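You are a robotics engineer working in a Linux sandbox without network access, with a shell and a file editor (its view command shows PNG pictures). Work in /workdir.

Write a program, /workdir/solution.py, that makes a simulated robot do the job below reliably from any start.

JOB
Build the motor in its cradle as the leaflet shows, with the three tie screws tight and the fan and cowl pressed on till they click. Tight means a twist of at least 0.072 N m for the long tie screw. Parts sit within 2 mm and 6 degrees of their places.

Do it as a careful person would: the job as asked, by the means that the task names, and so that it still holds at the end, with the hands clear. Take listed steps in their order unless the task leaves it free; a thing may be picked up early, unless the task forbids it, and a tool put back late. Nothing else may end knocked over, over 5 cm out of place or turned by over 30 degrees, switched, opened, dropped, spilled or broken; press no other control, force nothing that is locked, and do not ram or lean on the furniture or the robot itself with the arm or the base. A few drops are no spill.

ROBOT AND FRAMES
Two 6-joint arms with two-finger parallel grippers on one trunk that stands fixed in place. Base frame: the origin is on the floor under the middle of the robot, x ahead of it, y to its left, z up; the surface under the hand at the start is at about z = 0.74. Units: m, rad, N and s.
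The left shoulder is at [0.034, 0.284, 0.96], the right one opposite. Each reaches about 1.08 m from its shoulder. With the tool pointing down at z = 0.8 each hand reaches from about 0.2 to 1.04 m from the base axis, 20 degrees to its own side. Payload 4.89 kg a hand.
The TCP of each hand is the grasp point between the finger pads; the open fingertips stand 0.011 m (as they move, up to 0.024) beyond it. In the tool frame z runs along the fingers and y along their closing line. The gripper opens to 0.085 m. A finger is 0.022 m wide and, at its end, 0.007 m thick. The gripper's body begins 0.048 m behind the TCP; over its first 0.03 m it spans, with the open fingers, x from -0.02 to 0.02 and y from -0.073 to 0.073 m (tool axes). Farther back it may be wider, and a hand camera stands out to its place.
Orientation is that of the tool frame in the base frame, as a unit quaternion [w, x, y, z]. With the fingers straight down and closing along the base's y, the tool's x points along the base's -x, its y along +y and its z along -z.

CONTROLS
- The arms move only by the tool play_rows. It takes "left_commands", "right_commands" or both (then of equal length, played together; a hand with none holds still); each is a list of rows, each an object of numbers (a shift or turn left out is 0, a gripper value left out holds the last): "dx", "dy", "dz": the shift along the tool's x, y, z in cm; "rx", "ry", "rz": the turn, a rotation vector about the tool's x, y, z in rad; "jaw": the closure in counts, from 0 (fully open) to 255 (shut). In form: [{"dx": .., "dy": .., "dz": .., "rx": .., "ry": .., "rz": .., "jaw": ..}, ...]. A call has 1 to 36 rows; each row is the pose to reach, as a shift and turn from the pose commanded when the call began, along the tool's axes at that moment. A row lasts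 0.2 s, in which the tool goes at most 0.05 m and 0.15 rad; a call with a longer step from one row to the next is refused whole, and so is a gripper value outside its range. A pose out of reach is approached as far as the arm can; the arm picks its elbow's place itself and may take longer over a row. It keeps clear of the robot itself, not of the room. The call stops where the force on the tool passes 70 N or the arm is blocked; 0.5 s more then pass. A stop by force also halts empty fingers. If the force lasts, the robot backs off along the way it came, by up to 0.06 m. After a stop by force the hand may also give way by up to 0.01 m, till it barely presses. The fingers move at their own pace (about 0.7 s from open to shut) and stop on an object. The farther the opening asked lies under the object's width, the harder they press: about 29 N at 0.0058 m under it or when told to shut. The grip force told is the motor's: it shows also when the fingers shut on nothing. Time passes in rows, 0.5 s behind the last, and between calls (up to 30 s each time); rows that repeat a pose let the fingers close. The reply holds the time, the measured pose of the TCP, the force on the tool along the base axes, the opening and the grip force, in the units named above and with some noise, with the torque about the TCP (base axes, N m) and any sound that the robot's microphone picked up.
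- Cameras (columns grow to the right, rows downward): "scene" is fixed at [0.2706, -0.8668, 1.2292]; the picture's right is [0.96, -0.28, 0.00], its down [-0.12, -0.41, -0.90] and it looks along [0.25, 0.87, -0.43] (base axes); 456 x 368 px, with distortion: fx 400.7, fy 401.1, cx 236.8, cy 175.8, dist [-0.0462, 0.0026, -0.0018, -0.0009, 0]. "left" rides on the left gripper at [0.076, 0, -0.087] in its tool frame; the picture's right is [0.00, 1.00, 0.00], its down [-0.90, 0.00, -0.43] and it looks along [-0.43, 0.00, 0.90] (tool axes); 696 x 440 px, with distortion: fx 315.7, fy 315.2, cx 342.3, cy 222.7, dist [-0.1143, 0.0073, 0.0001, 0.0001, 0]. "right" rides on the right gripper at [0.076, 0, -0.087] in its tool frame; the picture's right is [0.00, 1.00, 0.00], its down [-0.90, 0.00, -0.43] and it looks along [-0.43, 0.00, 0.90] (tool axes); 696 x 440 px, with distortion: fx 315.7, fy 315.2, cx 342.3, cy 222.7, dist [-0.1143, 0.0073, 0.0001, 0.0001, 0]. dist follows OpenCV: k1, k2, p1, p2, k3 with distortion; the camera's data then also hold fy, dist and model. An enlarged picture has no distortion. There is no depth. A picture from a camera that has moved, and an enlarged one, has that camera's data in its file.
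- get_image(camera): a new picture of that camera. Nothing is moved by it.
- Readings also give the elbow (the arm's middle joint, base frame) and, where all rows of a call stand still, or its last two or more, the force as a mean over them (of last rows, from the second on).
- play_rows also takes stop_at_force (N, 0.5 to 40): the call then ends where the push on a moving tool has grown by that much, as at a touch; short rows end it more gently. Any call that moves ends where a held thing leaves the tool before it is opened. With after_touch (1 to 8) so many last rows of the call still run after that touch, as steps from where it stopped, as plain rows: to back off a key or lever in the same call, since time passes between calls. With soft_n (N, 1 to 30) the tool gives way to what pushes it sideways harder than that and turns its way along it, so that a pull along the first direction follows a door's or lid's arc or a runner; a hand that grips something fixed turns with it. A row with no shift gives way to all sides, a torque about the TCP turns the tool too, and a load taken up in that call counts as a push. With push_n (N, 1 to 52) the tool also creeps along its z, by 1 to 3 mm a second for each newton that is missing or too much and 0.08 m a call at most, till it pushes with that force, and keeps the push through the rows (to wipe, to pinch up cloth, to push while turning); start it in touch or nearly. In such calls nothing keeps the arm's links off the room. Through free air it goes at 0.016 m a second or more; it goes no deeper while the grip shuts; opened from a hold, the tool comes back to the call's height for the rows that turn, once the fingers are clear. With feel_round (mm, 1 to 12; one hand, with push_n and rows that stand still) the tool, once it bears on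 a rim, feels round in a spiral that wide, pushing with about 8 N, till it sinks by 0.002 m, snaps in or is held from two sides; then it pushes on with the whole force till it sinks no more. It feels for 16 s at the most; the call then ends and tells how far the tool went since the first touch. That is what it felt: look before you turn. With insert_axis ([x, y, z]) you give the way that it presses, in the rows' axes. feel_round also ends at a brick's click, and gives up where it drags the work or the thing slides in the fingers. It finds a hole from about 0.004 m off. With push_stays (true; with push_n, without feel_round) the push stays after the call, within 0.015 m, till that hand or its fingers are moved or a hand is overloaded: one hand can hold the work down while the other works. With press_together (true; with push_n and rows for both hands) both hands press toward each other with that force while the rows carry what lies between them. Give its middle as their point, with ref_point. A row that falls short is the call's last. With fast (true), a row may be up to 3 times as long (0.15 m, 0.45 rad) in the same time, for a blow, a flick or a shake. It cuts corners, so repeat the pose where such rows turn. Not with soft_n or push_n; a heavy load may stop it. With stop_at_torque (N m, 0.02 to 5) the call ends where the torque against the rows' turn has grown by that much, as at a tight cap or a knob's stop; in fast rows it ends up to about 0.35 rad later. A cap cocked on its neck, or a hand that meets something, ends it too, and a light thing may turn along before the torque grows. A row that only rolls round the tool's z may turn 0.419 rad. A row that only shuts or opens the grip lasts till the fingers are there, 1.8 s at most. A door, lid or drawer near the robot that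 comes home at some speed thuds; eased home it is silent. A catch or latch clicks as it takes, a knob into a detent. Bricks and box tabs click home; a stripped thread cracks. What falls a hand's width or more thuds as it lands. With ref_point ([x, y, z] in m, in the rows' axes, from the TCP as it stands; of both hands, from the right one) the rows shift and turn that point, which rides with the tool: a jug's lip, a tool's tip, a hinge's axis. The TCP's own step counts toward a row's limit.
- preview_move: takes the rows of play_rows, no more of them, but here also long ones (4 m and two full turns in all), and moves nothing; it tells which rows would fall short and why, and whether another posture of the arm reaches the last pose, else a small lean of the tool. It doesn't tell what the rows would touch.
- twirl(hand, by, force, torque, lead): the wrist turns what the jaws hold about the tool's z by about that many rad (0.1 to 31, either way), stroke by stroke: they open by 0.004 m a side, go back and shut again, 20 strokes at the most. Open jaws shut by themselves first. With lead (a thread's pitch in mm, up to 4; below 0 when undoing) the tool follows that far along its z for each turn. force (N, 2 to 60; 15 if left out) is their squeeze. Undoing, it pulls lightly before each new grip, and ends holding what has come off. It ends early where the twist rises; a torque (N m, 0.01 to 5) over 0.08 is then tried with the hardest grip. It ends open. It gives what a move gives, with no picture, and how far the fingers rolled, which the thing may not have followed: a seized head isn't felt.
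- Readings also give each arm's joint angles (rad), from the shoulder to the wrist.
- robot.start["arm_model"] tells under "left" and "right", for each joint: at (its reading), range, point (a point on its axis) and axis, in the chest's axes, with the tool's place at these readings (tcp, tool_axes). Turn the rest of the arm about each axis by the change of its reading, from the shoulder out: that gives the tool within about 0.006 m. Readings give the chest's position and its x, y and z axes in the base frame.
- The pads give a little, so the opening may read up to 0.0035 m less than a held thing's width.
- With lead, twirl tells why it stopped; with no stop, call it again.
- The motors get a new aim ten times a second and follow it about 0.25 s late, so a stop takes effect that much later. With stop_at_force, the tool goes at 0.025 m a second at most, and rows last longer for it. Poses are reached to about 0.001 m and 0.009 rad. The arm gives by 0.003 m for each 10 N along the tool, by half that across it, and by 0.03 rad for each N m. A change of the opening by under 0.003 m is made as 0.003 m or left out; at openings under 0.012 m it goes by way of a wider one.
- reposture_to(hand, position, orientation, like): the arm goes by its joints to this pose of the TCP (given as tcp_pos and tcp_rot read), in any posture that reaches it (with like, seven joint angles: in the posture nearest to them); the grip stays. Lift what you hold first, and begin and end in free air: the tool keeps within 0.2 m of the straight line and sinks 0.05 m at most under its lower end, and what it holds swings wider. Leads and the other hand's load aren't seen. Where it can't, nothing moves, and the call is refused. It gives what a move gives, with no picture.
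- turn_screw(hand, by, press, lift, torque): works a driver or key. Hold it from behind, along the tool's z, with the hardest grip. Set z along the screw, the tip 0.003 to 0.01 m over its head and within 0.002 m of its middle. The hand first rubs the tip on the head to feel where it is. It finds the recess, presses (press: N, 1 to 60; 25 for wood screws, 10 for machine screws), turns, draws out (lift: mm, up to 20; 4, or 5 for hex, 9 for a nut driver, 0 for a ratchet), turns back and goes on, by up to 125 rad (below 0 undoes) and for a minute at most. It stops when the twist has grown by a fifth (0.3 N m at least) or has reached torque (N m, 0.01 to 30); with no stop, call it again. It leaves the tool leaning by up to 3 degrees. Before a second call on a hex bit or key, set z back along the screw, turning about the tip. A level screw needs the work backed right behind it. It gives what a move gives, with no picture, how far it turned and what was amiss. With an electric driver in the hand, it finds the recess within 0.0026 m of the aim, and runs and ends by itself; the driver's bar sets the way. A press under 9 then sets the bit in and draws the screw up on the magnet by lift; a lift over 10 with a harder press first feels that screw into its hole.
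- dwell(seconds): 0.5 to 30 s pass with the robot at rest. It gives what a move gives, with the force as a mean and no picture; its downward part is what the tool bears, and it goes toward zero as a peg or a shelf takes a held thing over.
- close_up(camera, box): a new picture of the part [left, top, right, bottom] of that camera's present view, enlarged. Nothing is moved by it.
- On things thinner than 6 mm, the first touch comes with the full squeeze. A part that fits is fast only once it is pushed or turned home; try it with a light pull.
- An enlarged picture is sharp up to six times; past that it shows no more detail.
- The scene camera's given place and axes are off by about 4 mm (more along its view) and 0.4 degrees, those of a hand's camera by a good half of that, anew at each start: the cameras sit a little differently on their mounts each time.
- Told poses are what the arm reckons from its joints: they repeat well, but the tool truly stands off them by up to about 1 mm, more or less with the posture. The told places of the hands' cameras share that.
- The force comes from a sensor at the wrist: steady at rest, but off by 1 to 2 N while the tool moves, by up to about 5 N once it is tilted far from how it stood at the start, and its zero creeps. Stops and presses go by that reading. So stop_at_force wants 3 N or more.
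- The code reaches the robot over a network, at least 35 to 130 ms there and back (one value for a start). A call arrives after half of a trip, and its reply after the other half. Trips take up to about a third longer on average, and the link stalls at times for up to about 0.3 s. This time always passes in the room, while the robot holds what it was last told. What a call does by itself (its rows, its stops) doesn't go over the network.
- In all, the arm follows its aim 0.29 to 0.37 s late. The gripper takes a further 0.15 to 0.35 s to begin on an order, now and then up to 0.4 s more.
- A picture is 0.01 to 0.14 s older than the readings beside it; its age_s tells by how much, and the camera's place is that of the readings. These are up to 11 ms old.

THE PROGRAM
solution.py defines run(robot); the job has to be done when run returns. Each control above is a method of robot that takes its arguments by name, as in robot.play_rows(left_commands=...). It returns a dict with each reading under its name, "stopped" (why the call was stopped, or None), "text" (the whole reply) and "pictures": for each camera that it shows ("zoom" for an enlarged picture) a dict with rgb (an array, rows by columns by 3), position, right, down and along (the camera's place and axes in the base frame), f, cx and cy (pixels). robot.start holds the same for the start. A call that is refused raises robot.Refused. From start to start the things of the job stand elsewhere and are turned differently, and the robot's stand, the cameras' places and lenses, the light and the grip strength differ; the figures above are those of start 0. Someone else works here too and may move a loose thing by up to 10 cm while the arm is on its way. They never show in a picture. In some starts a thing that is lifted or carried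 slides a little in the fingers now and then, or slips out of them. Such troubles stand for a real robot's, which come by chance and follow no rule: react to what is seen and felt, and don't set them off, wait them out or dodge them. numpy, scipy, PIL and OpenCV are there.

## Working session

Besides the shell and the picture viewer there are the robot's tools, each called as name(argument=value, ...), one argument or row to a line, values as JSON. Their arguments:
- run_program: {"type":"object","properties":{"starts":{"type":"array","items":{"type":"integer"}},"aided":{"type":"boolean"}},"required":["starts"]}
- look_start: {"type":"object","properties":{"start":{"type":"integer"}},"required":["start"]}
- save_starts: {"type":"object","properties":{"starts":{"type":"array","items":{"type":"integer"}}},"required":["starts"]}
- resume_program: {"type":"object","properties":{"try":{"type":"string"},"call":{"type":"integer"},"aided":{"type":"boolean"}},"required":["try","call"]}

Start 0 reads:
time_s: 0.0
left_tcp_pos: [0.6498, 0.1705, 1.0444]
left_tcp_rot: [0.0, -0.001, 1.0, 0.0]
left_wrist_force: [0.0, 0.0, 0.0]
left_moment: [0.0, 0.0, 0.0]
left_gripper_width: 0.0852
left_finger_force: 0.0
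left_joint angles: [0.19, 0.34, 0.0, 1.421, 1.761, 1.571, 0.19]
left_elbow: [0.198, 0.3862, 1.3609]
right_tcp_pos: [0.7119, -0.3671, 1.0]
right_tcp_rot: [0.0, 0.0, 1.0, -0.001]
right_wrist_force: [0.0, 0.0, 0.0]
right_moment: [0.0, 0.0, 0.0]
right_gripper_width: 0.0852
right_finger_force: 0.0
right_joint angles: [-0.124, 0.396, 0.0, 1.461, 1.857, 1.573, -0.124]
right_elbow: [0.2239, -0.4331, 1.3519]
chest position: [-0.0002, 0.0, 0.96]
chest axes: [[1.0, 0.0004, 0.0], [-0.0004, 1.0, 0.0], [0.0, 0.0, 1.0]]
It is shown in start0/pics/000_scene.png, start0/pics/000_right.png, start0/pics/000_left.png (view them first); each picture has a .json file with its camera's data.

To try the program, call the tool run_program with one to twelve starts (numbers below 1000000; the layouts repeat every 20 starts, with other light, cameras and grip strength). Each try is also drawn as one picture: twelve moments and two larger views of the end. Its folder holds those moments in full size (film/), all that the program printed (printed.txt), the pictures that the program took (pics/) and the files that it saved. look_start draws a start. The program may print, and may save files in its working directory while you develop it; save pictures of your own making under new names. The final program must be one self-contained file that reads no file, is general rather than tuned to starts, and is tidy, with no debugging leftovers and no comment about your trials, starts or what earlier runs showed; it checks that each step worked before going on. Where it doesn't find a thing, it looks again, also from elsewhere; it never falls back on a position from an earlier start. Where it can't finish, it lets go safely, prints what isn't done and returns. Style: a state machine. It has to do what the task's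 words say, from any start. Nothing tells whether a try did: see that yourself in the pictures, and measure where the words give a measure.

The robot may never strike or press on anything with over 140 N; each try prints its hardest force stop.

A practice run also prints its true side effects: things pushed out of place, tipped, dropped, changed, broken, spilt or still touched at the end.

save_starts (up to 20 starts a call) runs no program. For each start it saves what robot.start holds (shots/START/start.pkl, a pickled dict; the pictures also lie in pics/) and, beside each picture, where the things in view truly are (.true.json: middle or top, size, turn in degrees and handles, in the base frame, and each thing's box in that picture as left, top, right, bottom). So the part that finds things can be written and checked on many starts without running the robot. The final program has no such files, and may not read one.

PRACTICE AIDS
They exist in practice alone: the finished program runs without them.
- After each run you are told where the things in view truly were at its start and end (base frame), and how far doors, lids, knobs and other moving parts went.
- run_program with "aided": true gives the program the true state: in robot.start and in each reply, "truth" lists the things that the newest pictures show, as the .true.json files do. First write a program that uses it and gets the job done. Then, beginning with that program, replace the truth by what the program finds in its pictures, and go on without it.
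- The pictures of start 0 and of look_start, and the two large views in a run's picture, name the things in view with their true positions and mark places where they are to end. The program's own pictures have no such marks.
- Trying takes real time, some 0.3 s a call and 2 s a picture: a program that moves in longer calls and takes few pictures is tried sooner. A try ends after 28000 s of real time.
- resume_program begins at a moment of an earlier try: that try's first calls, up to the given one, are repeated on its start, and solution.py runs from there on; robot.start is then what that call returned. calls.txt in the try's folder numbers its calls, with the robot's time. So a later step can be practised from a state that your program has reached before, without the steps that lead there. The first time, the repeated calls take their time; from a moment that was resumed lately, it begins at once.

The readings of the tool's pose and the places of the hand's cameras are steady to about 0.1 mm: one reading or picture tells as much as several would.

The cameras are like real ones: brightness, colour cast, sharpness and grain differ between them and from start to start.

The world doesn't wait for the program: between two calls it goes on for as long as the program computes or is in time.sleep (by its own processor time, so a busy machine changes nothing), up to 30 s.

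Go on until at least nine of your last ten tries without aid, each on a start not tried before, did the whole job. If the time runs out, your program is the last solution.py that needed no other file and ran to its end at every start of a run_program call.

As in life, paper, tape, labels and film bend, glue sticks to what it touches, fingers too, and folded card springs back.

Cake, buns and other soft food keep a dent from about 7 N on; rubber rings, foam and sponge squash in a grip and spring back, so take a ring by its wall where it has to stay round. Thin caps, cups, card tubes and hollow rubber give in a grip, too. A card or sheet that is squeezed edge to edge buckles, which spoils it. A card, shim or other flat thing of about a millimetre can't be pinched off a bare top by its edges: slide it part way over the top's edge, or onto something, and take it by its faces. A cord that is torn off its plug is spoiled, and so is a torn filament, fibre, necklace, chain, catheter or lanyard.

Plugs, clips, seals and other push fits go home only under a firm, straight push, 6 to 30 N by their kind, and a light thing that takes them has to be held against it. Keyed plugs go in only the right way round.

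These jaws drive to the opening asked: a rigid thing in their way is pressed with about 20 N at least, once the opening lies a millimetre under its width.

```bash
cd /workdir; ls -laR . | head -50; cat start0/pics/*.json; nproc; free -g; python3 -V
```

```text
.:
total 16
drwxr-xr-x  4 agent agent 4096 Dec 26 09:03 .
drwxr-xr-x 22 root  root  4096 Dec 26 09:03 ..
drwxr-xr-x  2 agent agent 4096 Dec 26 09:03 pics
drwxr-xr-x  3 agent agent 4096 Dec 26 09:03 start0

./pics:
total 8
drwxr-xr-x 2 agent agent 4096 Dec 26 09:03 .
drwxr-xr-x 4 agent agent 4096 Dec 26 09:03 ..

./start0:
total 12
drwxr-xr-x 3 agent agent 4096 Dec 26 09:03 .
drwxr-xr-x 4 agent agent 4096 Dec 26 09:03 ..
drwxr-xr-x 2 agent agent 4096 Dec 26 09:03 pics

./start0/pics:
total 1176
drwxr-xr-x 2 agent agent   4096 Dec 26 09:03 .
drwxr-xr-x 3 agent agent   4096 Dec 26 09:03 ..
-rw-r--r-- 1 agent agent    269 Jan  1  1970 000_left.json
-rw-r--r-- 1 agent agent 494151 Jan  1  1970 000_left.png
-rw-r--r-- 1 agent agent    276 Jan  1  1970 000_right.json
-rw-r--r-- 1 agent agent 418305 Jan  1  1970 000_right.png
-rw-r--r-- 1 agent agent    279 Jan  1  1970 000_scene.json
-rw-r--r-- 1 agent agent 265348 Jan  1  1970 000_scene.png
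{"position": [0.5748, 0.171, 1.1321], "right": [-0.001, 1.0, 0.0011], "down": [0.903, 0.0005, 0.4296], "along": [0.4296, 0.0014, -0.903], "f": 315.7, "cx": 342.3, "cy": 222.7, "fy": 315.2, "dist": [-0.1143, 0.0073, 0.0001, 0.0001, 0], "model": "radial", "age_s": 0.097}{"position": [0.6365, -0.3667, 1.0875], "right": [0.0014, 1.0, -0.0011], "down": [0.9025, -0.0008, 0.4305], "along": [0.4305, -0.0016, -0.9025], "f": 315.7, "cx": 342.3, "cy": 222.7, "fy": 315.2, "dist": [-0.1143, 0.0073, 0.0001, 0.0001, 0], "model": "radial", "age_s": 0.098}{"position": [0.2706, -0.8668, 1.2292], "right": [0.9596, -0.2814, 0.0], "down": [-0.1207, -0.4115, -0.9034], "along": [0.2542, 0.8669, -0.4288], "f": 400.7, "cx": 236.8, "cy": 175.8, "fy": 401.1, "dist": [-0.0462, 0.0026, -0.0018, -0.0009, 0], "model": "radial", "age_s": 0.091}2
               total        used        free      shared  buff/cache   available
Mem:               3           0           3           0           0           3
Swap:              0           0           0
Python 3.13.15
```

View /workdir/start0/pics/000_scene.png

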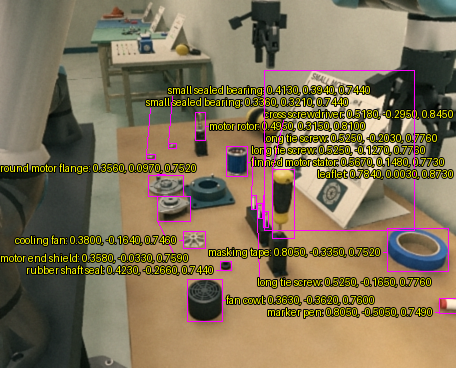

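View /workdir/start0/pics/000_right.png

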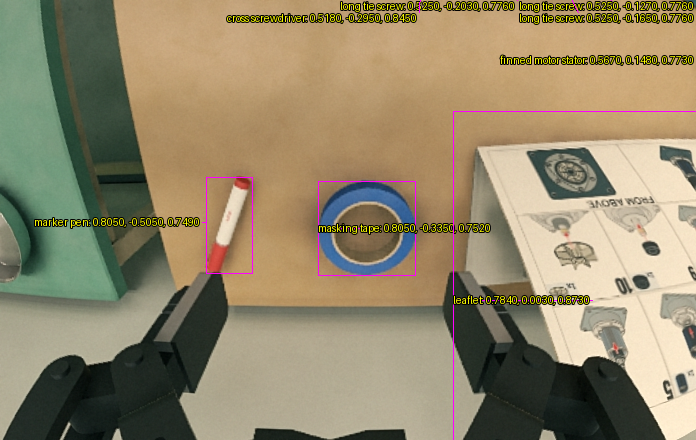

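View /workdir/start0/pics/000_left.png

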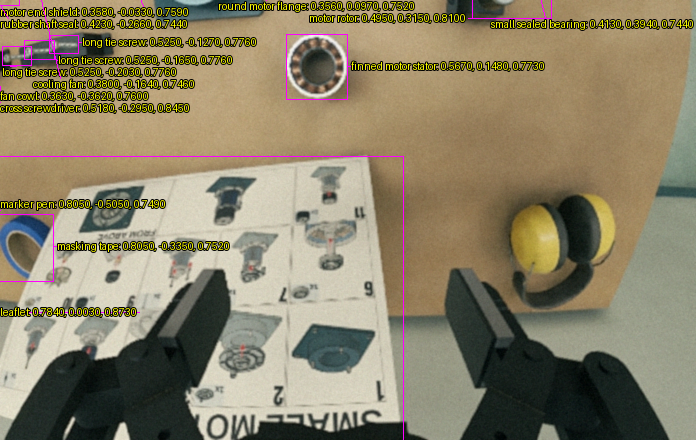

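save_starts(
  starts=[0,1,2,3,4,5,6,7,8,9,10,11,12,13,14,15,16,17,18,19],
)

```text
shots/0: start.pkl, pics/000_scene.true.json, pics/000_right.true.json, pics/000_left.true.json
shots/1: start.pkl, pics/000_scene.true.json, pics/000_right.true.json, pics/000_left.true.json
shots/2: start.pkl, pics/000_scene.true.json, pics/000_right.true.json, pics/000_left.true.json
shots/3: start.pkl, pics/000_scene.true.json, pics/000_right.true.json, pics/000_left.true.json
shots/4: start.pkl, pics/000_scene.true.json, pics/000_right.true.json, pics/000_left.true.json
shots/5: start.pkl, pics/000_scene.true.json, pics/000_right.true.json, pics/000_left.true.json
shots/6: start.pkl, pics/000_scene.true.json, pics/000_right.true.json, pics/000_left.true.json
shots/7: start.pkl, pics/000_scene.true.json, pics/000_right.true.json, pics/000_left.true.json
shots/8: start.pkl, pics/000_scene.true.json, pics/000_right.true.json, pics/000_left.true.json
shots/9: start.pkl, pics/000_scene.true.json, pics/000_right.true.json, pics/000_left.true.json
shots/10: start.pkl, pics/000_scene.true.json, pics/000_right.true.json, pics/000_left.true.json
shots/11: start.pkl, pics/000_scene.true.json, pics/000_right.true.json, pics/000_left.true.json
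shots/12: start.pkl, pics/000_scene.true.json, pics/000_right.true.json, pics/000_left.true.json
shots/13: start.pkl, pics/000_scene.true.json, pics/000_right.true.json, pics/000_left.true.json
shots/14: start.pkl, pics/000_scene.true.json, pics/000_right.true.json, pics/000_left.true.json
shots/15: start.pkl, pics/000_scene.true.json, pics/000_right.true.json, pics/000_left.true.json
shots/16: start.pkl, pics/000_scene.true.json, pics/000_right.true.json, pics/000_left.true.json
shots/17: start.pkl, pics/000_scene.true.json, pics/000_right.true.json, pics/000_left.true.json
shots/18: start.pkl, pics/000_scene.true.json, pics/000_right.true.json, pics/000_left.true.json
shots/19: start.pkl, pics/000_scene.true.json, pics/000_right.true.json, pics/000_left.true.json
```

```bash
cd /workdir; ls -R shots/0; cat shots/0/pics/000_scene.true.json; echo; python3 -c "
import pickle
s=pickle.load(open('shots/0/start.pkl','rb'))
for k,v in s.items():
    if k=='pictures':
        for c,p in v.items(): print(c,{a:(b if a!='rgb' else b.shape) for a,b in p.items()})
    else: print(k,repr(v))
"; pip list 2>/dev/null
```

```text
shots/0:
pics
start.pkl

shots/0/pics:
000_left.json
000_left.png
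000_left.true.json
000_right.json
000_right.png
000_right.true.json
000_scene.json
000_scene.png
000_scene.true.json
{"time_s": 0.0, "things": [{"name": "round motor flange", "centre": [0.356, 0.097, 0.752], "size": [0.092, 0.092, 0.024], "yaw": -95.0, "tilt": 0, "foot_top_z": [0.74, 0.764], "box": [148, 175, 183, 196]}, {"name": "small sealed bearing", "centre": [0.336, 0.321, 0.744], "size": [0.026, 0.026, 0.008], "yaw": -122.0, "tilt": 0, "foot_top_z": [0.74, 0.748], "box": [146, 154, 155, 159]}, {"name": "small sealed bearing", "centre": [0.413, 0.394, 0.744], "size": [0.026, 0.026, 0.008], "yaw": -104.0, "tilt": 0, "foot_top_z": [0.74, 0.748], "box": [168, 143, 176, 148]}, {"name": "finned motor stator", "centre": [0.567, 0.148, 0.773], "size": [0.058, 0.058, 0.066], "yaw": -80.0, "tilt": 0, "foot_top_z": [0.74, 0.806], "box": [226, 146, 247, 176]}, {"name": "motor rotor", "centre": [0.495, 0.315, 0.81], "size": [0.031, 0.031, 0.13], "yaw": -90.0, "tilt": 0, "foot_top_z": [0.745, 0.875], "box": [195, 112, 205, 140]}, {"name": "motor end shield", "centre": [0.358, -0.033, 0.759], "size": [0.079, 0.077, 0.037], "yaw": -105.0, "tilt": 0, "foot_top_z": [0.74, 0.777], "box": [157, 196, 190, 221]}, {"name": "rubber shaft seal", "centre": [0.423, -0.266, 0.744], "size": [0.02, 0.02, 0.009], "yaw": -88.0, "tilt": 0, "foot_top_z": [0.74, 0.749], "box": [220, 261, 231, 270]}, {"name": "long tie screw", "centre": [0.525, -0.127, 0.776], "size": [0.009, 0.009, 0.067], "yaw": -90.0, "tilt": 0, "foot_top_z": [0.743, 0.81], "box": [251, 195, 256, 209]}, {"name": "long tie screw", "centre": [0.525, -0.165, 0.776], "size": [0.009, 0.009, 0.067], "yaw": -90.0, "tilt": 0, "foot_top_z": [0.743, 0.81], "box": [257, 203, 262, 218]}, {"name": "long tie screw", "centre": [0.525, -0.203, 0.776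], "size": [0.009, 0.009, 0.067], "yaw": -90.0, "tilt": 0, "foot_top_z": [0.743, 0.81], "box": [263, 211, 268, 227]}, {"name": "cooling fan", "centre": [0.38, -0.164, 0.746], "size": [0.046, 0.046, 0.013], "yaw": -120.0, "tilt": 0, "foot_top_z": [0.74, 0.753], "box": [183, 231, 205, 248]}, {"name": "fan cowl", "centre": [0.363, -0.362, 0.76], "size": [0.058, 0.058, 0.04], "yaw": -114.0, "tilt": 0, "foot_top_z": [0.74, 0.78], "box": [187, 279, 222, 321]}, {"name": "cross screwdriver", "centre": [0.518, -0.295, 0.845], "size": [0.204, 0.034, 0.031], "yaw": 102.0, "tilt": 87, "foot_top_z": [0.742, 0.948], "handles": [[0.519, -0.299, 0.902]], "box": [272, 169, 294, 238]}, {"name": "masking tape", "centre": [0.805, -0.335, 0.752], "size": [0.112, 0.112, 0.025], "yaw": -84.0, "tilt": 0, "foot_top_z": [0.74, 0.765], "box": [387, 228, 448, 271]}, {"name": "marker pen", "centre": [0.805, -0.505, 0.749], "size": [0.135, 0.02, 0.018], "yaw": -25.0, "tilt": 0, "foot_top_z": [0.74, 0.758], "box": [439, 298, 476, 313]}, {"name": "leaflet", "centre": [0.784, 0.003, 0.873], "size": [0.42, 0.193, 0.265], "yaw": -85.0, "tilt": 0, "foot_top_z": [0.74, 1.005], "box": [264, 70, 414, 230]}]}
stopped None
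text 'time_s: 0.0\nleft_tcp_pos: [0.6498, 0.1705, 1.0444]\nleft_tcp_rot: [0.0, -0.001, 1.0, 0.0]\nleft_wrist_force: [0.0, 0.0, 0.0]\nleft_moment: [0.0, 0.0, 0.0]\nleft_gripper_width: 0.0852\nleft_finger_force: 0.0\nleft_joint angles: [0.19, 0.34, 0.0, 1.421, 1.761, 1.571, 0.19]\nleft_elbow: [0.198, 0.3862, 1.3609]\nright_tcp_pos: [0.7119, -0.3671, 1.0]\nright_tcp_rot: [0.0, 0.0, 1.0, -0.001]\nright_wrist_force: [0.0, 0.0, 0.0]\nright_moment: [0.0, 0.0, 0.0]\nright_gripper_width: 0.0852\nright_finger_force: 0.0\nright_joint angles: [-0.124, 0.396, 0.0, 1.461, 1.857, 1.573, -0.124]\nright_elbow: [0.2239, -0.4331, 1.3519]\nchest position: [-0.0002, 0.0, 0.96]\nchest axes: [[1.0, 0.0004, 0.0], [-0.0004, 1.0, 0.0], [0.0, 0.0, 1.0]]'
time_s 0.0
left_tcp_pos [0.6498, 0.1705, 1.0444]
left_tcp_rot [0.0, -0.001, 1.0, 0.0]
left_wrist_force [0.0, 0.0, 0.0]
left_moment [0.0, 0.0, 0.0]
left_gripper_width 0.0852
left_finger_force 0.0
left_joint angles [0.19, 0.34, 0.0, 1.421, 1.761, 1.571, 0.19]
left_elbow [0.198, 0.3862, 1.3609]
right_tcp_pos [0.7119, -0.3671, 1.0]
right_tcp_rot [0.0, 0.0, 1.0, -0.001]
right_wrist_force [0.0, 0.0, 0.0]
right_moment [0.0, 0.0, 0.0]
right_gripper_width 0.0852
right_finger_force 0.0
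right_joint angles [-0.124, 0.396, 0.0, 1.461, 1.857, 1.573, -0.124]
right_elbow [0.2239, -0.4331, 1.3519]
chest position [-0.0002, 0.0, 0.96]
chest axes [[1.0, 0.0004, 0.0], [-0.0004, 1.0, 0.0], [0.0, 0.0, 1.0]]
scene {'position': array([ 0.2706, -0.8668,  1.2292]), 'right': array([ 0.9596, -0.2814,  0.    ]), 'down': array([-0.1207, -0.4115, -0.9034]), 'along': array([ 0.2542,  0.8669, -0.4288]), 'f': 400.7, 'cx': 236.8, 'cy': 175.8, 'fy': 401.1, 'dist': array([-0.0462,  0.0026, -0.0018, -0.0009,  0.    ]), 'model': 'radial', 'age_s': 0.091, 'rgb': (368, 456, 3)}
right {'position': array([ 0.6365, -0.3667,  1.0875]), 'right': array([ 0.0014,  1.    , -0.0011]), 'down': array([ 9.025e-01, -8.000e-04,  4.305e-01]), 'along': array([ 0.4305, -0.0016, -0.9025]), 'f': 315.7, 'cx': 342.3, 'cy': 222.7, 'fy': 315.2, 'dist': array([-1.143e-01,  7.300e-03,  1.000e-04,  1.000e-04,  0.000e+00]), 'model': 'radial', 'age_s': 0.098, 'rgb': (440, 696, 3)}
left {'position': array([0.5748, 0.171 , 1.1321]), 'right': array([-0.001 ,  1.    ,  0.0011]), 'down': array([9.030e-01, 5.000e-04, 4.296e-01]), 'along': array([ 0.4296,  0.0014, -0.903 ]), 'f': 315.7, 'cx': 342.3, 'cy': 222.7, 'fy': 315.2, 'dist': array([-1.143e-01,  7.300e-03,  1.000e-04,  1.000e-04,  0.000e+00]), 'model': 'radial', 'age_s': 0.097, 'rgb': (440, 696, 3)}
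arm_model {'left': {'at': [0.18972, 0.33982, 0.0, 1.42087, 1.76034, 1.57097, 0.19059], 'range': [[-2.96706, 2.96706], [-1.65806, 1.95477], [0.0, 0.0], [0.03491, 2.86234], [-1.15192, 4.76475], [-2.96706, 2.96706], [-3.05433, 3.05433]], 'point': [[0.06, 0.42, 0.0], [0.034, 0.2845, 0.0], [0.034, 0.2845, 0.0], [0.1978, 0.3864, 0.4007], [0.5759, 0.3139, 0.3267], [0.5519, 0.1891, 0.3267], [0.6501, 0.1703, 0.2267]], 'axis': [[0.0, 0.0, -1.0], [0.1885, 0.9821, 0.0], [0.0, 0.0, 0.0], [0.1885, 0.9821, 0.0], [-0.1885, -0.9821, 0.0], [0.9821, -0.1885, -0.0003], [0.0003, -0.0003, 1.0]], 'slides': [False, False, False, False, False, False, False], 'tcp': [0.6501, 0.1703, 0.0846], 'tool_axes': [[-1.0, -0.001, 0.0003], [-0.001, 1.0, 0.0003], [-0.0003, 0.0003, -1.0]]}, 'right': {'at': [-0.12479, 0.39549, 0.0, 1.46032, 1.85686, 1.57324, -0.12357], 'range': [[-2.96706, 2.96706], [-1.65806, 1.95477], [0.0, 0.0], [0.03491, 2.86234], [-1.15192, 4.76475], [-2.96706, 2.96706], [-3.05433, 3.05433]], 'point': [[0.06, -0.42, 0.0], [0.0772, -0.2831, 0.0], [0.0772, -0.2831, 0.0], [0.2234, -0.4334, 0.3922], [0.5966, -0.4802, 0.2819], [0.6124, -0.3542, 0.2819], [0.7117, -0.3669, 0.182]], 'axis': [[0.0, 0.0, 1.0], [0.1244, 0.9922, 0.0], [0.0, 0.0, 0.0], [0.1244, 0.9922, 0.0], [-0.1244, -0.9922, 0.0], [-0.9922, 0.1244, -0.0009], [0.0006, -0.0025, -1.0]], 'slides': [False, False, False, False, False, False, False], 'tcp': [0.7118, -0.3673, 0.04], 'tool_axes': [[-1.0, 0.0011, -0.0006], [0.0011, 1.0, -0.0025], [0.0006, -0.0025, -1.0]]}}
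```

```bash
cd /workdir; mkdir -p dev v; python3 -c "
import numpy, scipy, cv2, PIL; print(numpy.__version__, scipy.__version__, cv2.__version__, PIL.__version__)
import importlib
for m in ['torch','sklearn','skimage','matplotlib','numba','mujoco']:
    try: importlib.import_module(m); print(m,'ok')
    except Exception as e: print(m,'no')
"; which gcc g++ cc; python3 -c "
import json,pickle,numpy as np,cv2
for s in range(20):
    T={}
    for c in ['scene','left','right']:
        for t in json.load(open(f'shots/{s}/pics/000_{c}.true.json'))['things']:
            T[(t['name'],tuple(t['centre']))]=t
    st=pickle.load(open(f'shots/{s}/start.pkl','rb'))
    print('---',s,st['left_tcp_pos'],st['right_tcp_pos'],st['pictures']['scene']['position'],st['pictures']['scene']['along'],st['chest position'])
    for k,t in T.items(): print('  ',t['name'],t['centre'],t['size'],t['yaw'],t['tilt'])
" | head -120
python3 -c "
import cv2,numpy as np,pickle
ims=[pickle.load(open(f'shots/{s}/start.pkl','rb'))['pictures']['scene']['rgb'][:,:,::-1] for s in range(20)]
print([i.shape for i in ims])
for k in range(2):
    cv2.imwrite(f'v/sc{k}.png',np.vstack([np.hstack(ims[k*8+r*4:k*8+r*4+4]) for r in range(3)]))
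"
```

```text
2.3.5 1.16.1 4.12.0 12.3.0
torch no
sklearn no
skimage no
matplotlib no
numba no
mujoco ok
--- 0 [0.6498, 0.1705, 1.0444] [0.7119, -0.3671, 1.0] [ 0.2706 -0.8668  1.2292] [ 0.2542  0.8669 -0.4288] [-0.0002, 0.0, 0.96]
   round motor flange [0.356, 0.097, 0.752] [0.092, 0.092, 0.024] -95.0 0
   small sealed bearing [0.336, 0.321, 0.744] [0.026, 0.026, 0.008] -122.0 0
   small sealed bearing [0.413, 0.394, 0.744] [0.026, 0.026, 0.008] -104.0 0
   finned motor stator [0.567, 0.148, 0.773] [0.058, 0.058, 0.066] -80.0 0
   motor rotor [0.495, 0.315, 0.81] [0.031, 0.031, 0.13] -90.0 0
   motor end shield [0.358, -0.033, 0.759] [0.079, 0.077, 0.037] -105.0 0
   rubber shaft seal [0.423, -0.266, 0.744] [0.02, 0.02, 0.009] -88.0 0
   long tie screw [0.525, -0.127, 0.776] [0.009, 0.009, 0.067] -90.0 0
   long tie screw [0.525, -0.165, 0.776] [0.009, 0.009, 0.067] -90.0 0
   long tie screw [0.525, -0.203, 0.776] [0.009, 0.009, 0.067] -90.0 0
   cooling fan [0.38, -0.164, 0.746] [0.046, 0.046, 0.013] -120.0 0
   fan cowl [0.363, -0.362, 0.76] [0.058, 0.058, 0.04] -114.0 0
   cross screwdriver [0.518, -0.295, 0.845] [0.204, 0.034, 0.031] 102.0 87
   masking tape [0.805, -0.335, 0.752] [0.112, 0.112, 0.025] -84.0 0
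   marker pen [0.805, -0.505, 0.749] [0.135, 0.02, 0.018] -25.0 0
   leaflet [0.784, 0.003, 0.873] [0.42, 0.193, 0.265] -85.0 0
--- 1 [0.6802, 0.2929, 1.0642] [0.5813, -0.3483, 1.0316] [ 0.3135 -0.8571  1.1608] [ 0.1164  0.9256 -0.3603] [0.0, 0.0, 0.96]
   round motor flange [0.348, 0.099, 0.752] [0.092, 0.092, 0.024] -71.0 0
   small sealed bearing [0.305, 0.277, 0.744] [0.026, 0.026, 0.008] -58.0 0
   small sealed bearing [0.29, 0.336, 0.744] [0.026, 0.026, 0.008] -80.0 0
   finned motor stator [0.529, 0.172, 0.773] [0.058, 0.058, 0.066] -95.0 0
   motor rotor [0.495, 0.315, 0.81] [0.031, 0.031, 0.13] -90.0 0
   motor end shield [0.393, -0.08, 0.759] [0.079, 0.077, 0.037] -129.0 0
   rubber shaft seal [0.365, -0.192, 0.744] [0.02, 0.02, 0.009] -101.0 0
   long tie screw [0.525, -0.127, 0.776] [0.009, 0.009, 0.067] -90.0 0
   long tie screw [0.525, -0.165, 0.776] [0.009, 0.009, 0.067] -90.0 0
   long tie screw [0.525, -0.203, 0.776] [0.009, 0.009, 0.067] -90.0 0
   cooling fan [0.378, -0.248, 0.746] [0.046, 0.046, 0.013] -97.0 0
   fan cowl [0.313, -0.338, 0.76] [0.058, 0.058, 0.04] -63.0 0
   cross screwdriver [0.518, -0.295, 0.845] [0.204, 0.034, 0.031] 102.0 87
   leaflet [0.754, 0.113, 0.873] [0.42, 0.193, 0.265] -72.0 0
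   ear defenders [0.805, 0.475, 0.781] [0.126, 0.191, 0.082] -75.0 0
   masking tape [0.805, -0.335, 0.752] [0.112, 0.112, 0.025] -84.0 0
--- 2 [0.6614, 0.2377, 1.0217] [0.6143, -0.2802, 1.0605] [0.2131 0.8226 1.0595] [ 0.2712 -0.9317 -0.2415] [0.0001, -0.0, 0.9599]
   round motor flange [0.403, 0.16, 0.752] [0.092, 0.092, 0.024] -77.0 0
   small sealed bearing [0.414, 0.286, 0.744] [0.026, 0.026, 0.008] -70.0 0
   small sealed bearing [0.279, 0.293, 0.744] [0.026, 0.026, 0.008] -115.0 0
   finned motor stator [0.533, 0.207, 0.773] [0.058, 0.058, 0.066] -89.0 0
   motor rotor [0.495, 0.315, 0.81] [0.031, 0.031, 0.13] -90.0 0
   motor end shield [0.375, -0.115, 0.759] [0.079, 0.077, 0.037] -76.0 0
   rubber shaft seal [0.292, -0.172, 0.744] [0.02, 0.02, 0.009] -55.0 0
   long tie screw [0.525, -0.127, 0.776] [0.009, 0.009, 0.067] -90.0 0
   long tie screw [0.525, -0.165, 0.776] [0.009, 0.009, 0.067] -90.0 0
   long tie screw [0.525, -0.203, 0.776] [0.009, 0.009, 0.067] -90.0 0
   cooling fan [0.438, -0.242, 0.746] [0.046, 0.046, 0.013] -125.0 0
   fan cowl [0.393, -0.326, 0.76] [0.058, 0.058, 0.04] -73.0 0
   cross screwdriver [0.518, -0.295, 0.845] [0.204, 0.034, 0.031] 101.0 87
   leaflet [0.773, 0.046, 0.873] [0.42, 0.193, 0.265] -94.0 0
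   ear defenders [0.805, 0.475, 0.781] [0.126, 0.191, 0.082] -75.0 0
   masking tape [0.805, -0.335, 0.752] [0.112, 0.112, 0.025] -84.0 0
--- 3 [0.5204, 0.2084, 1.0037] [0.6772, -0.3431, 1.0598] [0.2494 0.9146 1.0793] [ 0.2026 -0.941  -0.271 ] [-0.0003, -0.0001, 0.9599]
   round motor flange [0.318, 0.199, 0.752] [0.092, 0.092, 0.024] -106.0 0
   small sealed bearing [0.321, 0.335, 0.744] [0.026, 0.026, 0.008] -126.0 0
   small sealed bearing [0.293, 0.397, 0.744] [0.026, 0.026, 0.008] -94.0 0
   finned motor stator [0.539, 0.16, 0.773] [0.058, 0.058, 0.066] -58.0 0
   motor rotor [0.495, 0.315, 0.81] [0.031, 0.031, 0.13] -90.0 0
   motor end shield [0.401, -0.088, 0.759] [0.079, 0.077, 0.037] -127.0 0
   rubber shaft seal [0.328, -0.246, 0.744] [0.02, 0.02, 0.009] -121.0 0
   long tie screw [0.525, -0.127, 0.776] [0.009, 0.009, 0.067] -90.0 0
   long tie screw [0.525, -0.165, 0.776] [0.009, 0.009, 0.067] -90.0 0
   long tie screw [0.525, -0.203, 0.776] [0.009, 0.009, 0.067] -90.0 0
   cooling fan [0.423, -0.246, 0.746] [0.046, 0.046, 0.013] -109.0 0
   fan cowl [0.364, -0.363, 0.76] [0.058, 0.058, 0.04] -83.0 0
   cross screwdriver [0.518, -0.295, 0.845] [0.204, 0.034, 0.031] 101.0 87
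   leaflet [0.767, 0.086, 0.873] [0.42, 0.193, 0.265] -97.0 0
   masking tape [0.805, -0.335, 0.752] [0.112, 0.112, 0.025] -84.0 0
   marker pen [0.805, -0.505, 0.749] [0.135, 0.02, 0.018] -25.0 0
--- 4 [0.5966, 0.22, 1.0682] [0.593, -0.2767, 1.0325] [0.1666 0.8949 1.1708] [ 0.2992 -0.8816 -0.3651] [-0.0001, -0.0, 0.96]
   round motor flange [0.33, 0.197, 0.752] [0.092, 0.092, 0.024] -76.0 0
   small sealed bearing [0.276, 0.345, 0.744] [0.026, 0.026, 0.008] -69.0 0
   small sealed bearing [0.481, 0.429, 0.744] [0.026, 0.026, 0.008] -52.0 0
   finned motor stator [0.592, 0.099, 0.773] [0.058, 0.058, 0.066] -116.0 0
   motor rotor [0.495, 0.315, 0.81] [0.031, 0.031, 0.13] -90.0 0
   motor end shield [0.428, -0.11, 0.759] [0.079, 0.077, 0.037] -91.0 0
   rubber shaft seal [0.284, -0.246, 0.744] [0.02, 0.02, 0.009] -97.0 0
   long tie screw [0.525, -0.127, 0.776] [0.009, 0.009, 0.067] -90.0 0
   long tie screw [0.525, -0.165, 0.776] [0.009, 0.009, 0.067] -90.0 0
   long tie screw [0.525, -0.203, 0.776] [0.009, 0.009, 0.067] -90.0 0
   cooling fan [0.39, -0.203, 0.746] [0.046, 0.046, 0.013] -123.0 0
   fan cowl [0.379, -0.336, 0.76] [0.058, 0.058, 0.04] -96.0 0
   cross screwdriver [0.518, -0.295, 0.845] [0.204, 0.034, 0.031] 101.0 87
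   leaflet [0.759, 0.033, 0.873] [0.42, 0.193, 0.265] -94.0 0
   masking tape [0.805, -0.335, 0.752] [0.112, 0.112, 0.025] -84.0 0
   ear defenders [0.805, 0.475, 0.781] [0.126, 0.191, 0.082] -75.0 0
--- 5 [0.5127, 0.2268, 1.079] [0.6817, -0.3334, 1.0635] [0.0842 0.9237 1.1003] [ 0.4136 -0.8745 -0.2531] [-0.0001, -0.0002, 0.9601]
   round motor flange [0.363, 0.168, 0.752] [0.092, 0.092, 0.024] -95.0 0
   small sealed bearing [0.435, 0.313, 0.744] [0.026, 0.026, 0.008] -123.0 0
   small sealed bearing [0.468, 0.408, 0.744] [0.026, 0.026, 0.008] -103.0 0
   finned motor stator [0.537, 0.188, 0.773] [0.058, 0.058, 0.066] -120.0 0
   motor rotor [0.495, 0.315, 0.81] [0.031, 0.031, 0.13] -90.0 0
   motor end shield [0.353, -0.099, 0.759] [0.079, 0.077, 0.037] -109.0 0
   rubber shaft seal [0.283, -0.231, 0.744] [0.02, 0.02, 0.009] -99.0 0
   long tie screw [0.525, -0.127, 0.776] [0.009, 0.009, 0.067] -90.0 0
   long tie screw [0.525, -0.165, 0.776] [0.009, 0.009, 0.067] -90.0 0
   long tie screw [0.525, -0.203, 0.776] [0.009, 0.009, 0.067] -90.0 0
   cooling fan [0.408, -0.227, 0.746] [0.046, 0.046, 0.013] -84.0 0
   fan cowl [0.297, -0.338, 0.76] [0.058, 0.058, 0.04] -87.0 0
   cross screwdriver [0.518, -0.295, 0.845] [0.204, 0.034, 0.031] 102.0 87
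   masking tape [0.805, -0.335, 0.752] [0.112, 0.112, 0.025] -84.0 0
   leaflet [0.772, 0.149, 0.873] [0.42, 0.193, 0.265] -91.0 0
   marker pen [0.805, -0.505, 0.749] [0.135, 0.02, 0.018] -25.0 0
--- 6 [0.5918, 0.1745, 1.0372] [0.5682, -0.2278, 1.0769] [-0.0066 -0.7118  1.2879] [ 0.474   0.7294 -0.4933] [0.0, -0.0001, 0.96]
   round motor flange [0.321, 0.121, 0.752] [0.092, 0.092, 0.024] -125.0 0
   small sealed bearing [0.285, 0.296, 0.744] [0.026, 0.026, 0.008] -68.0 0
   small sealed bearing [0.398, 0.396, 0.744] [0.026, 0.026, 0.008] -105.0 0
   finned motor stator [0.583, 0.18, 0.773] [0.058, 0.058, 0.066] -109.0 0
   motor rotor [0.495, 0.315, 0.81] [0.031, 0.031, 0.13] -90.0 0
   motor end shield [0.35, -0.067, 0.759] [0.079, 0.077, 0.037] -129.0 0
   rubber shaft seal [0.404, -0.285, 0.744] [0.02, 0.02, 0.009] -106.0 0
   long tie screw [0.525, -0.127, 0.776] [0.009, 0.009, 0.067] -90.0 0
   long tie screw [0.525, -0.165, 0.776] [0.009, 0.009, 0.067] -90.0 0
   long tie screw [0.525, -0.203, 0.776] [0.009, 0.009, 0.067] -90.0 0
   cooling fan [0.377, -0.201, 0.746] [0.046, 0.046, 0.013] -57.0 0
   fan cowl [0.359, -0.353, 0.76] [0.058, 0.058, 0.04] -84.0 0
   cross screwdriver [0.518, -0.295, 0.845] [0.204, 0.034, 0.031] 101.0 87
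   leaflet [0.737, 0.075, 0.873] [0.42, 0.193, 0.265] -91.0 0
   masking tape [0.805, -0.335, 0.752] [0.112, 0.112, 0.025] -84.0 0
   ear defenders [0.805, 0.475, 0.781] [0.126, 0.191, 0.082] -75.0 0
--- 7 [0.6186, 0.1928, 1.0381] [0.6251, -0.2205, 1.0279] [ 0.1299 -0.8074  1.1629] [ 0.3237  0.8748 -0.3605] [0.0003, -0.0001, 0.9599]
[(368, 456, 3), (368, 456, 3), (368, 456, 3), (368, 456, 3), (368, 456, 3), (368, 456, 3), (368, 456, 3), (368, 456, 3), (368, 456, 3), (368, 456, 3), (368, 456, 3), (368, 456, 3), (368, 456, 3), (368, 456, 3), (368, 456, 3), (368, 456, 3), (368, 456, 3), (368, 456, 3), (368, 456, 3), (368, 456, 3)]which: no gcc in (/usr/local/sbin:/usr/local/bin:/usr/sbin:/usr/bin:/sbin:/bin)
which: no g++ in (/usr/local/sbin:/usr/local/bin:/usr/sbin:/usr/bin:/sbin:/bin)
which: no cc in (/usr/local/sbin:/usr/local/bin:/usr/sbin:/usr/bin:/sbin:/bin)
Traceback (most recent call last):
  File "<string>", line 10, in <module>
    for k,t in T.items(): print('  ',t['name'],t['centre'],t['size'],t['yaw'],t['tilt'])
                          ~~~~~^^^^^^^^^^^^^^^^^^^^^^^^^^^^^^^^^^^^^^^^^^^^^^^^^^^^^^^^^
BrokenPipeError: [Errno 32] Broken pipe
```

View /workdir/v/sc0.png

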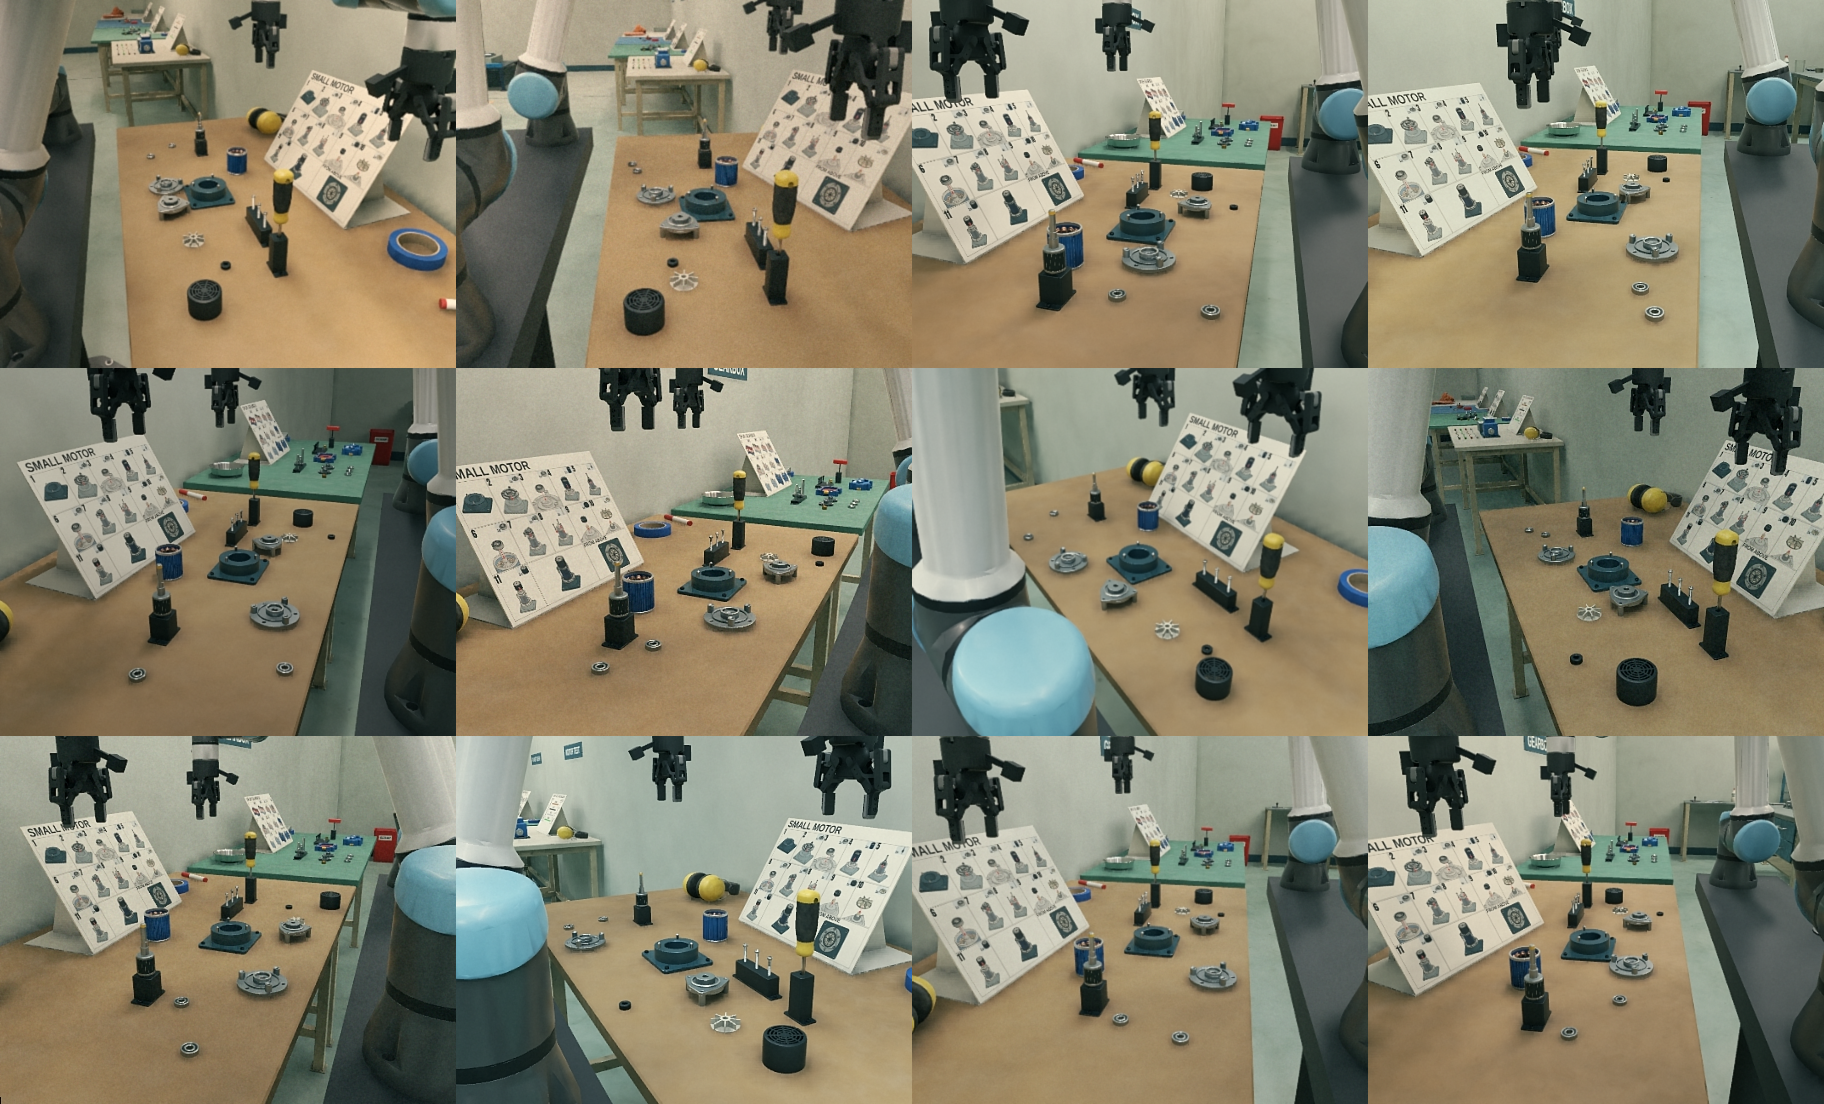

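```bash
cd /workdir; python3 -c "
import json,pickle,numpy as np,cv2,collections
R=collections.defaultdict(list)
for s in range(20):
    T={}
    for c in ['scene','left','right']:
        for t in json.load(open(f'shots/{s}/pics/000_{c}.true.json'))['things']:
            T[(t['name'],tuple(t['centre']))]=t
    for k,t in T.items(): R[t['name']].append(t['centre']+t['size']+[t['yaw'],t['tilt']])
for n,v in R.items():
    v=np.array(v); print(n,len(v)); print('   ',v.min(0).tolist()); print('   ',v.max(0).tolist())
"
```

```text
round motor flange 20
    [0.306, 0.097, 0.752, 0.092, 0.092, 0.024, -125.0, 0.0]
    [0.448, 0.219, 0.752, 0.092, 0.092, 0.024, -57.0, 0.0]
small sealed bearing 40
    [0.273, 0.242, 0.744, 0.026, 0.026, 0.008, -126.0, 0.0]
    [0.481, 0.429, 0.744, 0.026, 0.026, 0.008, -52.0, 0.0]
finned motor stator 20
    [0.482, 0.064, 0.773, 0.058, 0.058, 0.066, -120.0, 0.0]
    [0.623, 0.207, 0.773, 0.058, 0.058, 0.066, -56.0, 0.0]
motor rotor 20
    [0.495, 0.315, 0.81, 0.031, 0.031, 0.13, -90.0, 0.0]
    [0.495, 0.315, 0.81, 0.031, 0.031, 0.13, -90.0, 0.0]
motor end shield 20
    [0.31, -0.161, 0.759, 0.079, 0.077, 0.037, -129.0, 0.0]
    [0.452, -0.016, 0.759, 0.079, 0.077, 0.037, -64.0, 0.0]
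rubber shaft seal 20
    [0.283, -0.287, 0.744, 0.02, 0.02, 0.009, -129.0, 0.0]
    [0.427, -0.108, 0.744, 0.02, 0.02, 0.009, -55.0, 0.0]
long tie screw 60
    [0.525, -0.203, 0.776, 0.009, 0.009, 0.067, -90.0, 0.0]
    [0.525, -0.127, 0.776, 0.009, 0.009, 0.067, -90.0, 0.0]
cooling fan 20
    [0.342, -0.289, 0.746, 0.046, 0.046, 0.013, -125.0, 0.0]
    [0.456, -0.118, 0.746, 0.046, 0.046, 0.013, -57.0, 0.0]
fan cowl 20
    [0.284, -0.385, 0.76, 0.058, 0.058, 0.04, -119.0, 0.0]
    [0.456, -0.302, 0.76, 0.058, 0.058, 0.04, -61.0, 0.0]
cross screwdriver 20
    [0.518, -0.295, 0.845, 0.204, 0.034, 0.031, 101.0, 87.0]
    [0.518, -0.295, 0.845, 0.204, 0.034, 0.031, 102.0, 87.0]
masking tape 19
    [0.805, -0.335, 0.752, 0.112, 0.112, 0.025, -84.0, 0.0]
    [0.805, -0.335, 0.752, 0.112, 0.112, 0.025, -84.0, 0.0]
marker pen 10
    [0.805, -0.505, 0.749, 0.135, 0.02, 0.018, -25.0, 0.0]
    [0.805, -0.505, 0.749, 0.135, 0.02, 0.018, -25.0, 0.0]
leaflet 20
    [0.735, -0.046, 0.873, 0.42, 0.193, 0.265, -107.0, 0.0]
    [0.814, 0.149, 0.873, 0.42, 0.193, 0.265, -71.0, 0.0]
ear defenders 10
    [0.805, 0.475, 0.781, 0.126, 0.191, 0.082, -75.0, 0.0]
    [0.805, 0.475, 0.781, 0.126, 0.191, 0.082, -75.0, 0.0]
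```

```bash
cd /workdir; cat > dev/base0.py <<'EOF'
import numpy as np, cv2, pickle, os
from scipy.spatial.transform import Rotation as Rot

def q2R(q): return Rot.from_quat([q[1],q[2],q[3],q[0]]).as_matrix()
DOWN=np.array([[-1.,0,0],[0,1,0],[0,0,-1]])
def Rz(a): return Rot.from_rotvec([0,0,a]).as_matrix()
def Ry(a): return Rot.from_rotvec([0,a,0]).as_matrix()
def Rx(a): return Rot.from_rotvec([a,0,0]).as_matrix()
def down(yaw=0.,pitch=0.): return Rz(yaw)@Ry(-pitch)@DOWN
CAM=np.array([0.076,0,-0.087]); ALONG=np.array([-0.43,0,0.903])
class Bot:
    def __init__(s,robot):
        s.r=robot; s.last=robot.start; s.n=0
    def pose(s,h): return np.array(s.last[h+'_tcp_pos']),q2R(s.last[h+'_tcp_rot'])
    def call(s,name,**k):
        o=getattr(s.r,name)(**k)
        if 'left_tcp_pos' in o: s.last=o
        return o
    def move(s,h,p,R=None,jaw=None,step=0.04,hold=1,**k):
        p0,R0=s.pose(h)
        if R is None: R=R0
        d=R0.T@(np.array(p)-p0); rv=Rot.from_matrix(R0.T@R).as_rotvec()
        n=int(max(1,np.ceil(np.linalg.norm(d)/step),np.ceil(np.linalg.norm(rv)/0.14)))
        rows=[]
        for i in list(range(1,n+1))+[n]*hold:
            t=i/n
            r=dict(dx=d[0]*t*100,dy=d[1]*t*100,dz=d[2]*t*100,rx=rv[0]*t,ry=rv[1]*t,rz=rv[2]*t)
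            if jaw is not None: r['jaw']=jaw
            rows.append({a:float(b) for a,b in r.items()})
        o=s.call('play_rows',**{h+'_commands':rows},**k)
        if o['stopped']: print('STOP',o['stopped'])
        return o
    def aim(s,h,target,dist,R):
        p=np.array(target)-R@(ALONG*dist)-R@CAM
        return s.move(h,p,R)
    def save(s,name,pic):
        cv2.imwrite(name+'.png',pic['rgb'][:,:,::-1])
        pickle.dump(pic,open(name+'.pkl','wb'))
    def snap(s,h,name):
        o=s.call('get_image',camera=h); s.save(name,o['pictures'][h]); return o
    def zoom(s,h,name,box):
        o=s.call('close_up',camera=h,box=[int(b) for b in box]); s.save(name,o['pictures']['zoom']); return o
EOF
cat dev/base0.py > solution.py; cat >> solution.py <<'EOF'
def run(robot):
    b=Bot(robot)
    print(os.getcwd(), os.listdir('.'))
    o=b.move('left',[0.5,0.17,1.06],down())
    print(o['text']); print(o.keys()); print(o['pictures'].keys())
    R=down(np.radians(5),np.radians(30))
    o=b.aim('left',[0.765,0.0,0.88],0.33,R)
    print(o['text'])
    o=b.snap('left','leaf'); print(o['text'])
    k=0
    for y in range(0,300,110):
        for x in range(120,560,150):
            o=b.zoom('left','leaf_%d'%k,[x,y,x+170,y+130]); k+=1
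    print(o['text'],{a:(v if a!='rgb' else v.shape) for a,v in o['pictures']['zoom'].items()})
EOF
```

```text
(no output)
```

run_program(
  starts=[0],
  aided=true,
)

```text
start 0: the program ran to its end; ended at 5 s after 12 calls; force stops 0; side effects: none; picture: runs/002_start0/film.png
truly, at the start (base frame, m): round motor flange middle [0.356, 0.097, 0.752], turned -95.0 degrees; small sealed bearing middle [0.336, 0.321, 0.744], turned -122.0 degrees; small sealed bearing middle [0.413, 0.394, 0.744], turned -104.0 degrees; finned motor stator middle [0.567, 0.148, 0.773], turned -80.0 degrees; motor rotor middle [0.495, 0.315, 0.81], turned -90.0 degrees; motor end shield middle [0.358, -0.033, 0.759], turned -105.0 degrees; rubber shaft seal middle [0.423, -0.266, 0.744], turned -88.0 degrees; long tie screw middle [0.525, -0.127, 0.776], turned -90.0 degrees; long tie screw middle [0.525, -0.165, 0.776], turned -90.0 degrees; long tie screw middle [0.525, -0.203, 0.776], turned -90.0 degrees; cooling fan middle [0.38, -0.164, 0.746], turned -120.0 degrees; fan cowl middle [0.363, -0.362, 0.76], turned -114.0 degrees; cross screwdriver middle [0.518, -0.295, 0.845], turned 102.0 degrees; masking tape middle [0.805, -0.335, 0.752], turned -84.0 degrees; marker pen middle [0.805, -0.505, 0.749], turned -25.0 degrees; leaflet middle [0.784, 0.003, 0.873], turned -85.0 degrees
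truly, at the end (base frame, m): round motor flange middle [0.356, 0.097, 0.752], turned -95.0 degrees; small sealed bearing middle [0.336, 0.321, 0.744], turned -122.0 degrees; small sealed bearing middle [0.413, 0.394, 0.744], turned -104.0 degrees; finned motor stator middle [0.567, 0.148, 0.773], turned -80.0 degrees; motor rotor middle [0.495, 0.315, 0.81], turned -90.0 degrees; motor end shield middle [0.358, -0.033, 0.759], turned -105.0 degrees; rubber shaft seal middle [0.423, -0.266, 0.744], turned -88.0 degrees; long tie screw middle [0.525, -0.127, 0.776], turned -90.0 degrees; long tie screw middle [0.525, -0.165, 0.776], turned -90.0 degrees; long tie screw middle [0.525, -0.203, 0.776], turned -90.0 degrees; cooling fan middle [0.38, -0.164, 0.746], turned -120.0 degrees; fan cowl middle [0.363, -0.362, 0.76], turned -114.0 degrees; cross screwdriver middle [0.518, -0.295, 0.845], turned 102.0 degrees; masking tape middle [0.805, -0.335, 0.752], turned -84.0 degrees; leaflet middle [0.784, 0.003, 0.873], turned -85.0 degrees; marker pen middle [0.805, -0.505, 0.749], turned -25.0 degrees
/workdir/runs/002_start0 ['.link', 'solution.py', 'printed.txt', 'pics']
time_s: 1.7
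left_tcp_pos: [0.5003, 0.1698, 1.0609]
left_tcp_rot: [0.001, -0.001, 1.0, 0.0]
left_wrist_force: [-0.1, -0.2, 0.1]
left_moment: [0.03, -0.04, 0.0]
left_gripper_width: 0.0852
left_finger_force: 0.1
left_joint angles: [0.25, 0.01, 0.0, 1.772, 1.784, 1.571, 0.251]
left_elbow: [0.0631, 0.4119, 1.3849]
right_tcp_pos: [0.7118, -0.3668, 1.0001]
right_tcp_rot: [0.0, 0.0, 1.0, -0.001]
right_wrist_force: [0.0, 0.1, -0.1]
right_moment: [-0.02, 0.0, 0.02]
right_gripper_width: 0.0852
right_finger_force: 0.1
right_joint angles: [-0.124, 0.396, 0.0, 1.459, 1.857, 1.573, -0.124]
right_elbow: [0.223, -0.433, 1.3521]
left joints allow a turn about the tool's z of: [3.316, -2.793]
chest position: [-0.0003, 0.0, 0.96]
chest axes: [[1.0, 0.0001, 0.0], [-0.0001, 1.0, 0.0], [0.0, 0.0, 1.0]]
dict_keys(['stopped', 'text', 'time_s', 'left_tcp_pos', 'left_tcp_rot', 'left_wrist_force', 'left_moment', 'left_gripper_width', 'left_finger_force', 'left_joint angles', 'left_elbow', 'right_tcp_pos', 'right_tcp_rot', 'right_wrist_force', 'right_moment', 'right_gripper_width', 'right_finger_force', 'right_joint angles', 'right_elbow', "left joints allow a turn about the tool's z of", 'chest position', 'chest axes', 'truth', 'pictures'])
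dict_keys([])
time_s: 3.8
left_tcp_pos: [0.6021, -0.0146, 1.0285]
left_tcp_rot: [0.257, -0.041, 0.965, 0.011]
left_wrist_force: [-1.7, -1.0, 0.1]
left_moment: [0.15, -0.2, 0.06]
left_gripper_width: 0.0852
left_finger_force: 0.0
left_joint angles: [0.592, 0.36, 0.0, 1.632, 2.412, 1.887, 0.609]
left_elbow: [0.1801, 0.331, 1.3579]
right_tcp_pos: [0.7119, -0.3676, 1.0]
right_tcp_rot: [0.0, 0.001, 1.0, -0.001]
right_wrist_force: [-0.2, -0.3, 0.4]
right_moment: [0.05, -0.01, -0.01]
right_gripper_width: 0.0852
right_finger_force: 0.1
right_joint angles: [-0.126, 0.396, 0.0, 1.459, 1.857, 1.573, -0.124]
right_elbow: [0.223, -0.434, 1.3521]
left joints allow a turn about the tool's z of: [3.665, -2.443]
chest position: [-0.0002, 0.0, 0.96]
chest axes: [[1.0, -0.0001, 0.0], [0.0001, 1.0, -0.0001], [0.0, 0.0001, 1.0]]
taken
3.04 times; it has an f, cx and cy of its own {'position': array([ 0.494 , -0.023 ,  1.0668]), 'right': array([-8.500e-02,  9.963e-01, -2.000e-04]), 'down': array([0.567 , 0.0486, 0.8223]), 'along': array([ 0.8193,  0.0699, -0.5691]), 'f': 959.4, 'cx': -190.6, 'cy': 8.7, 'age_s': 0.075, 'rgb': (441, 696, 3)}
```

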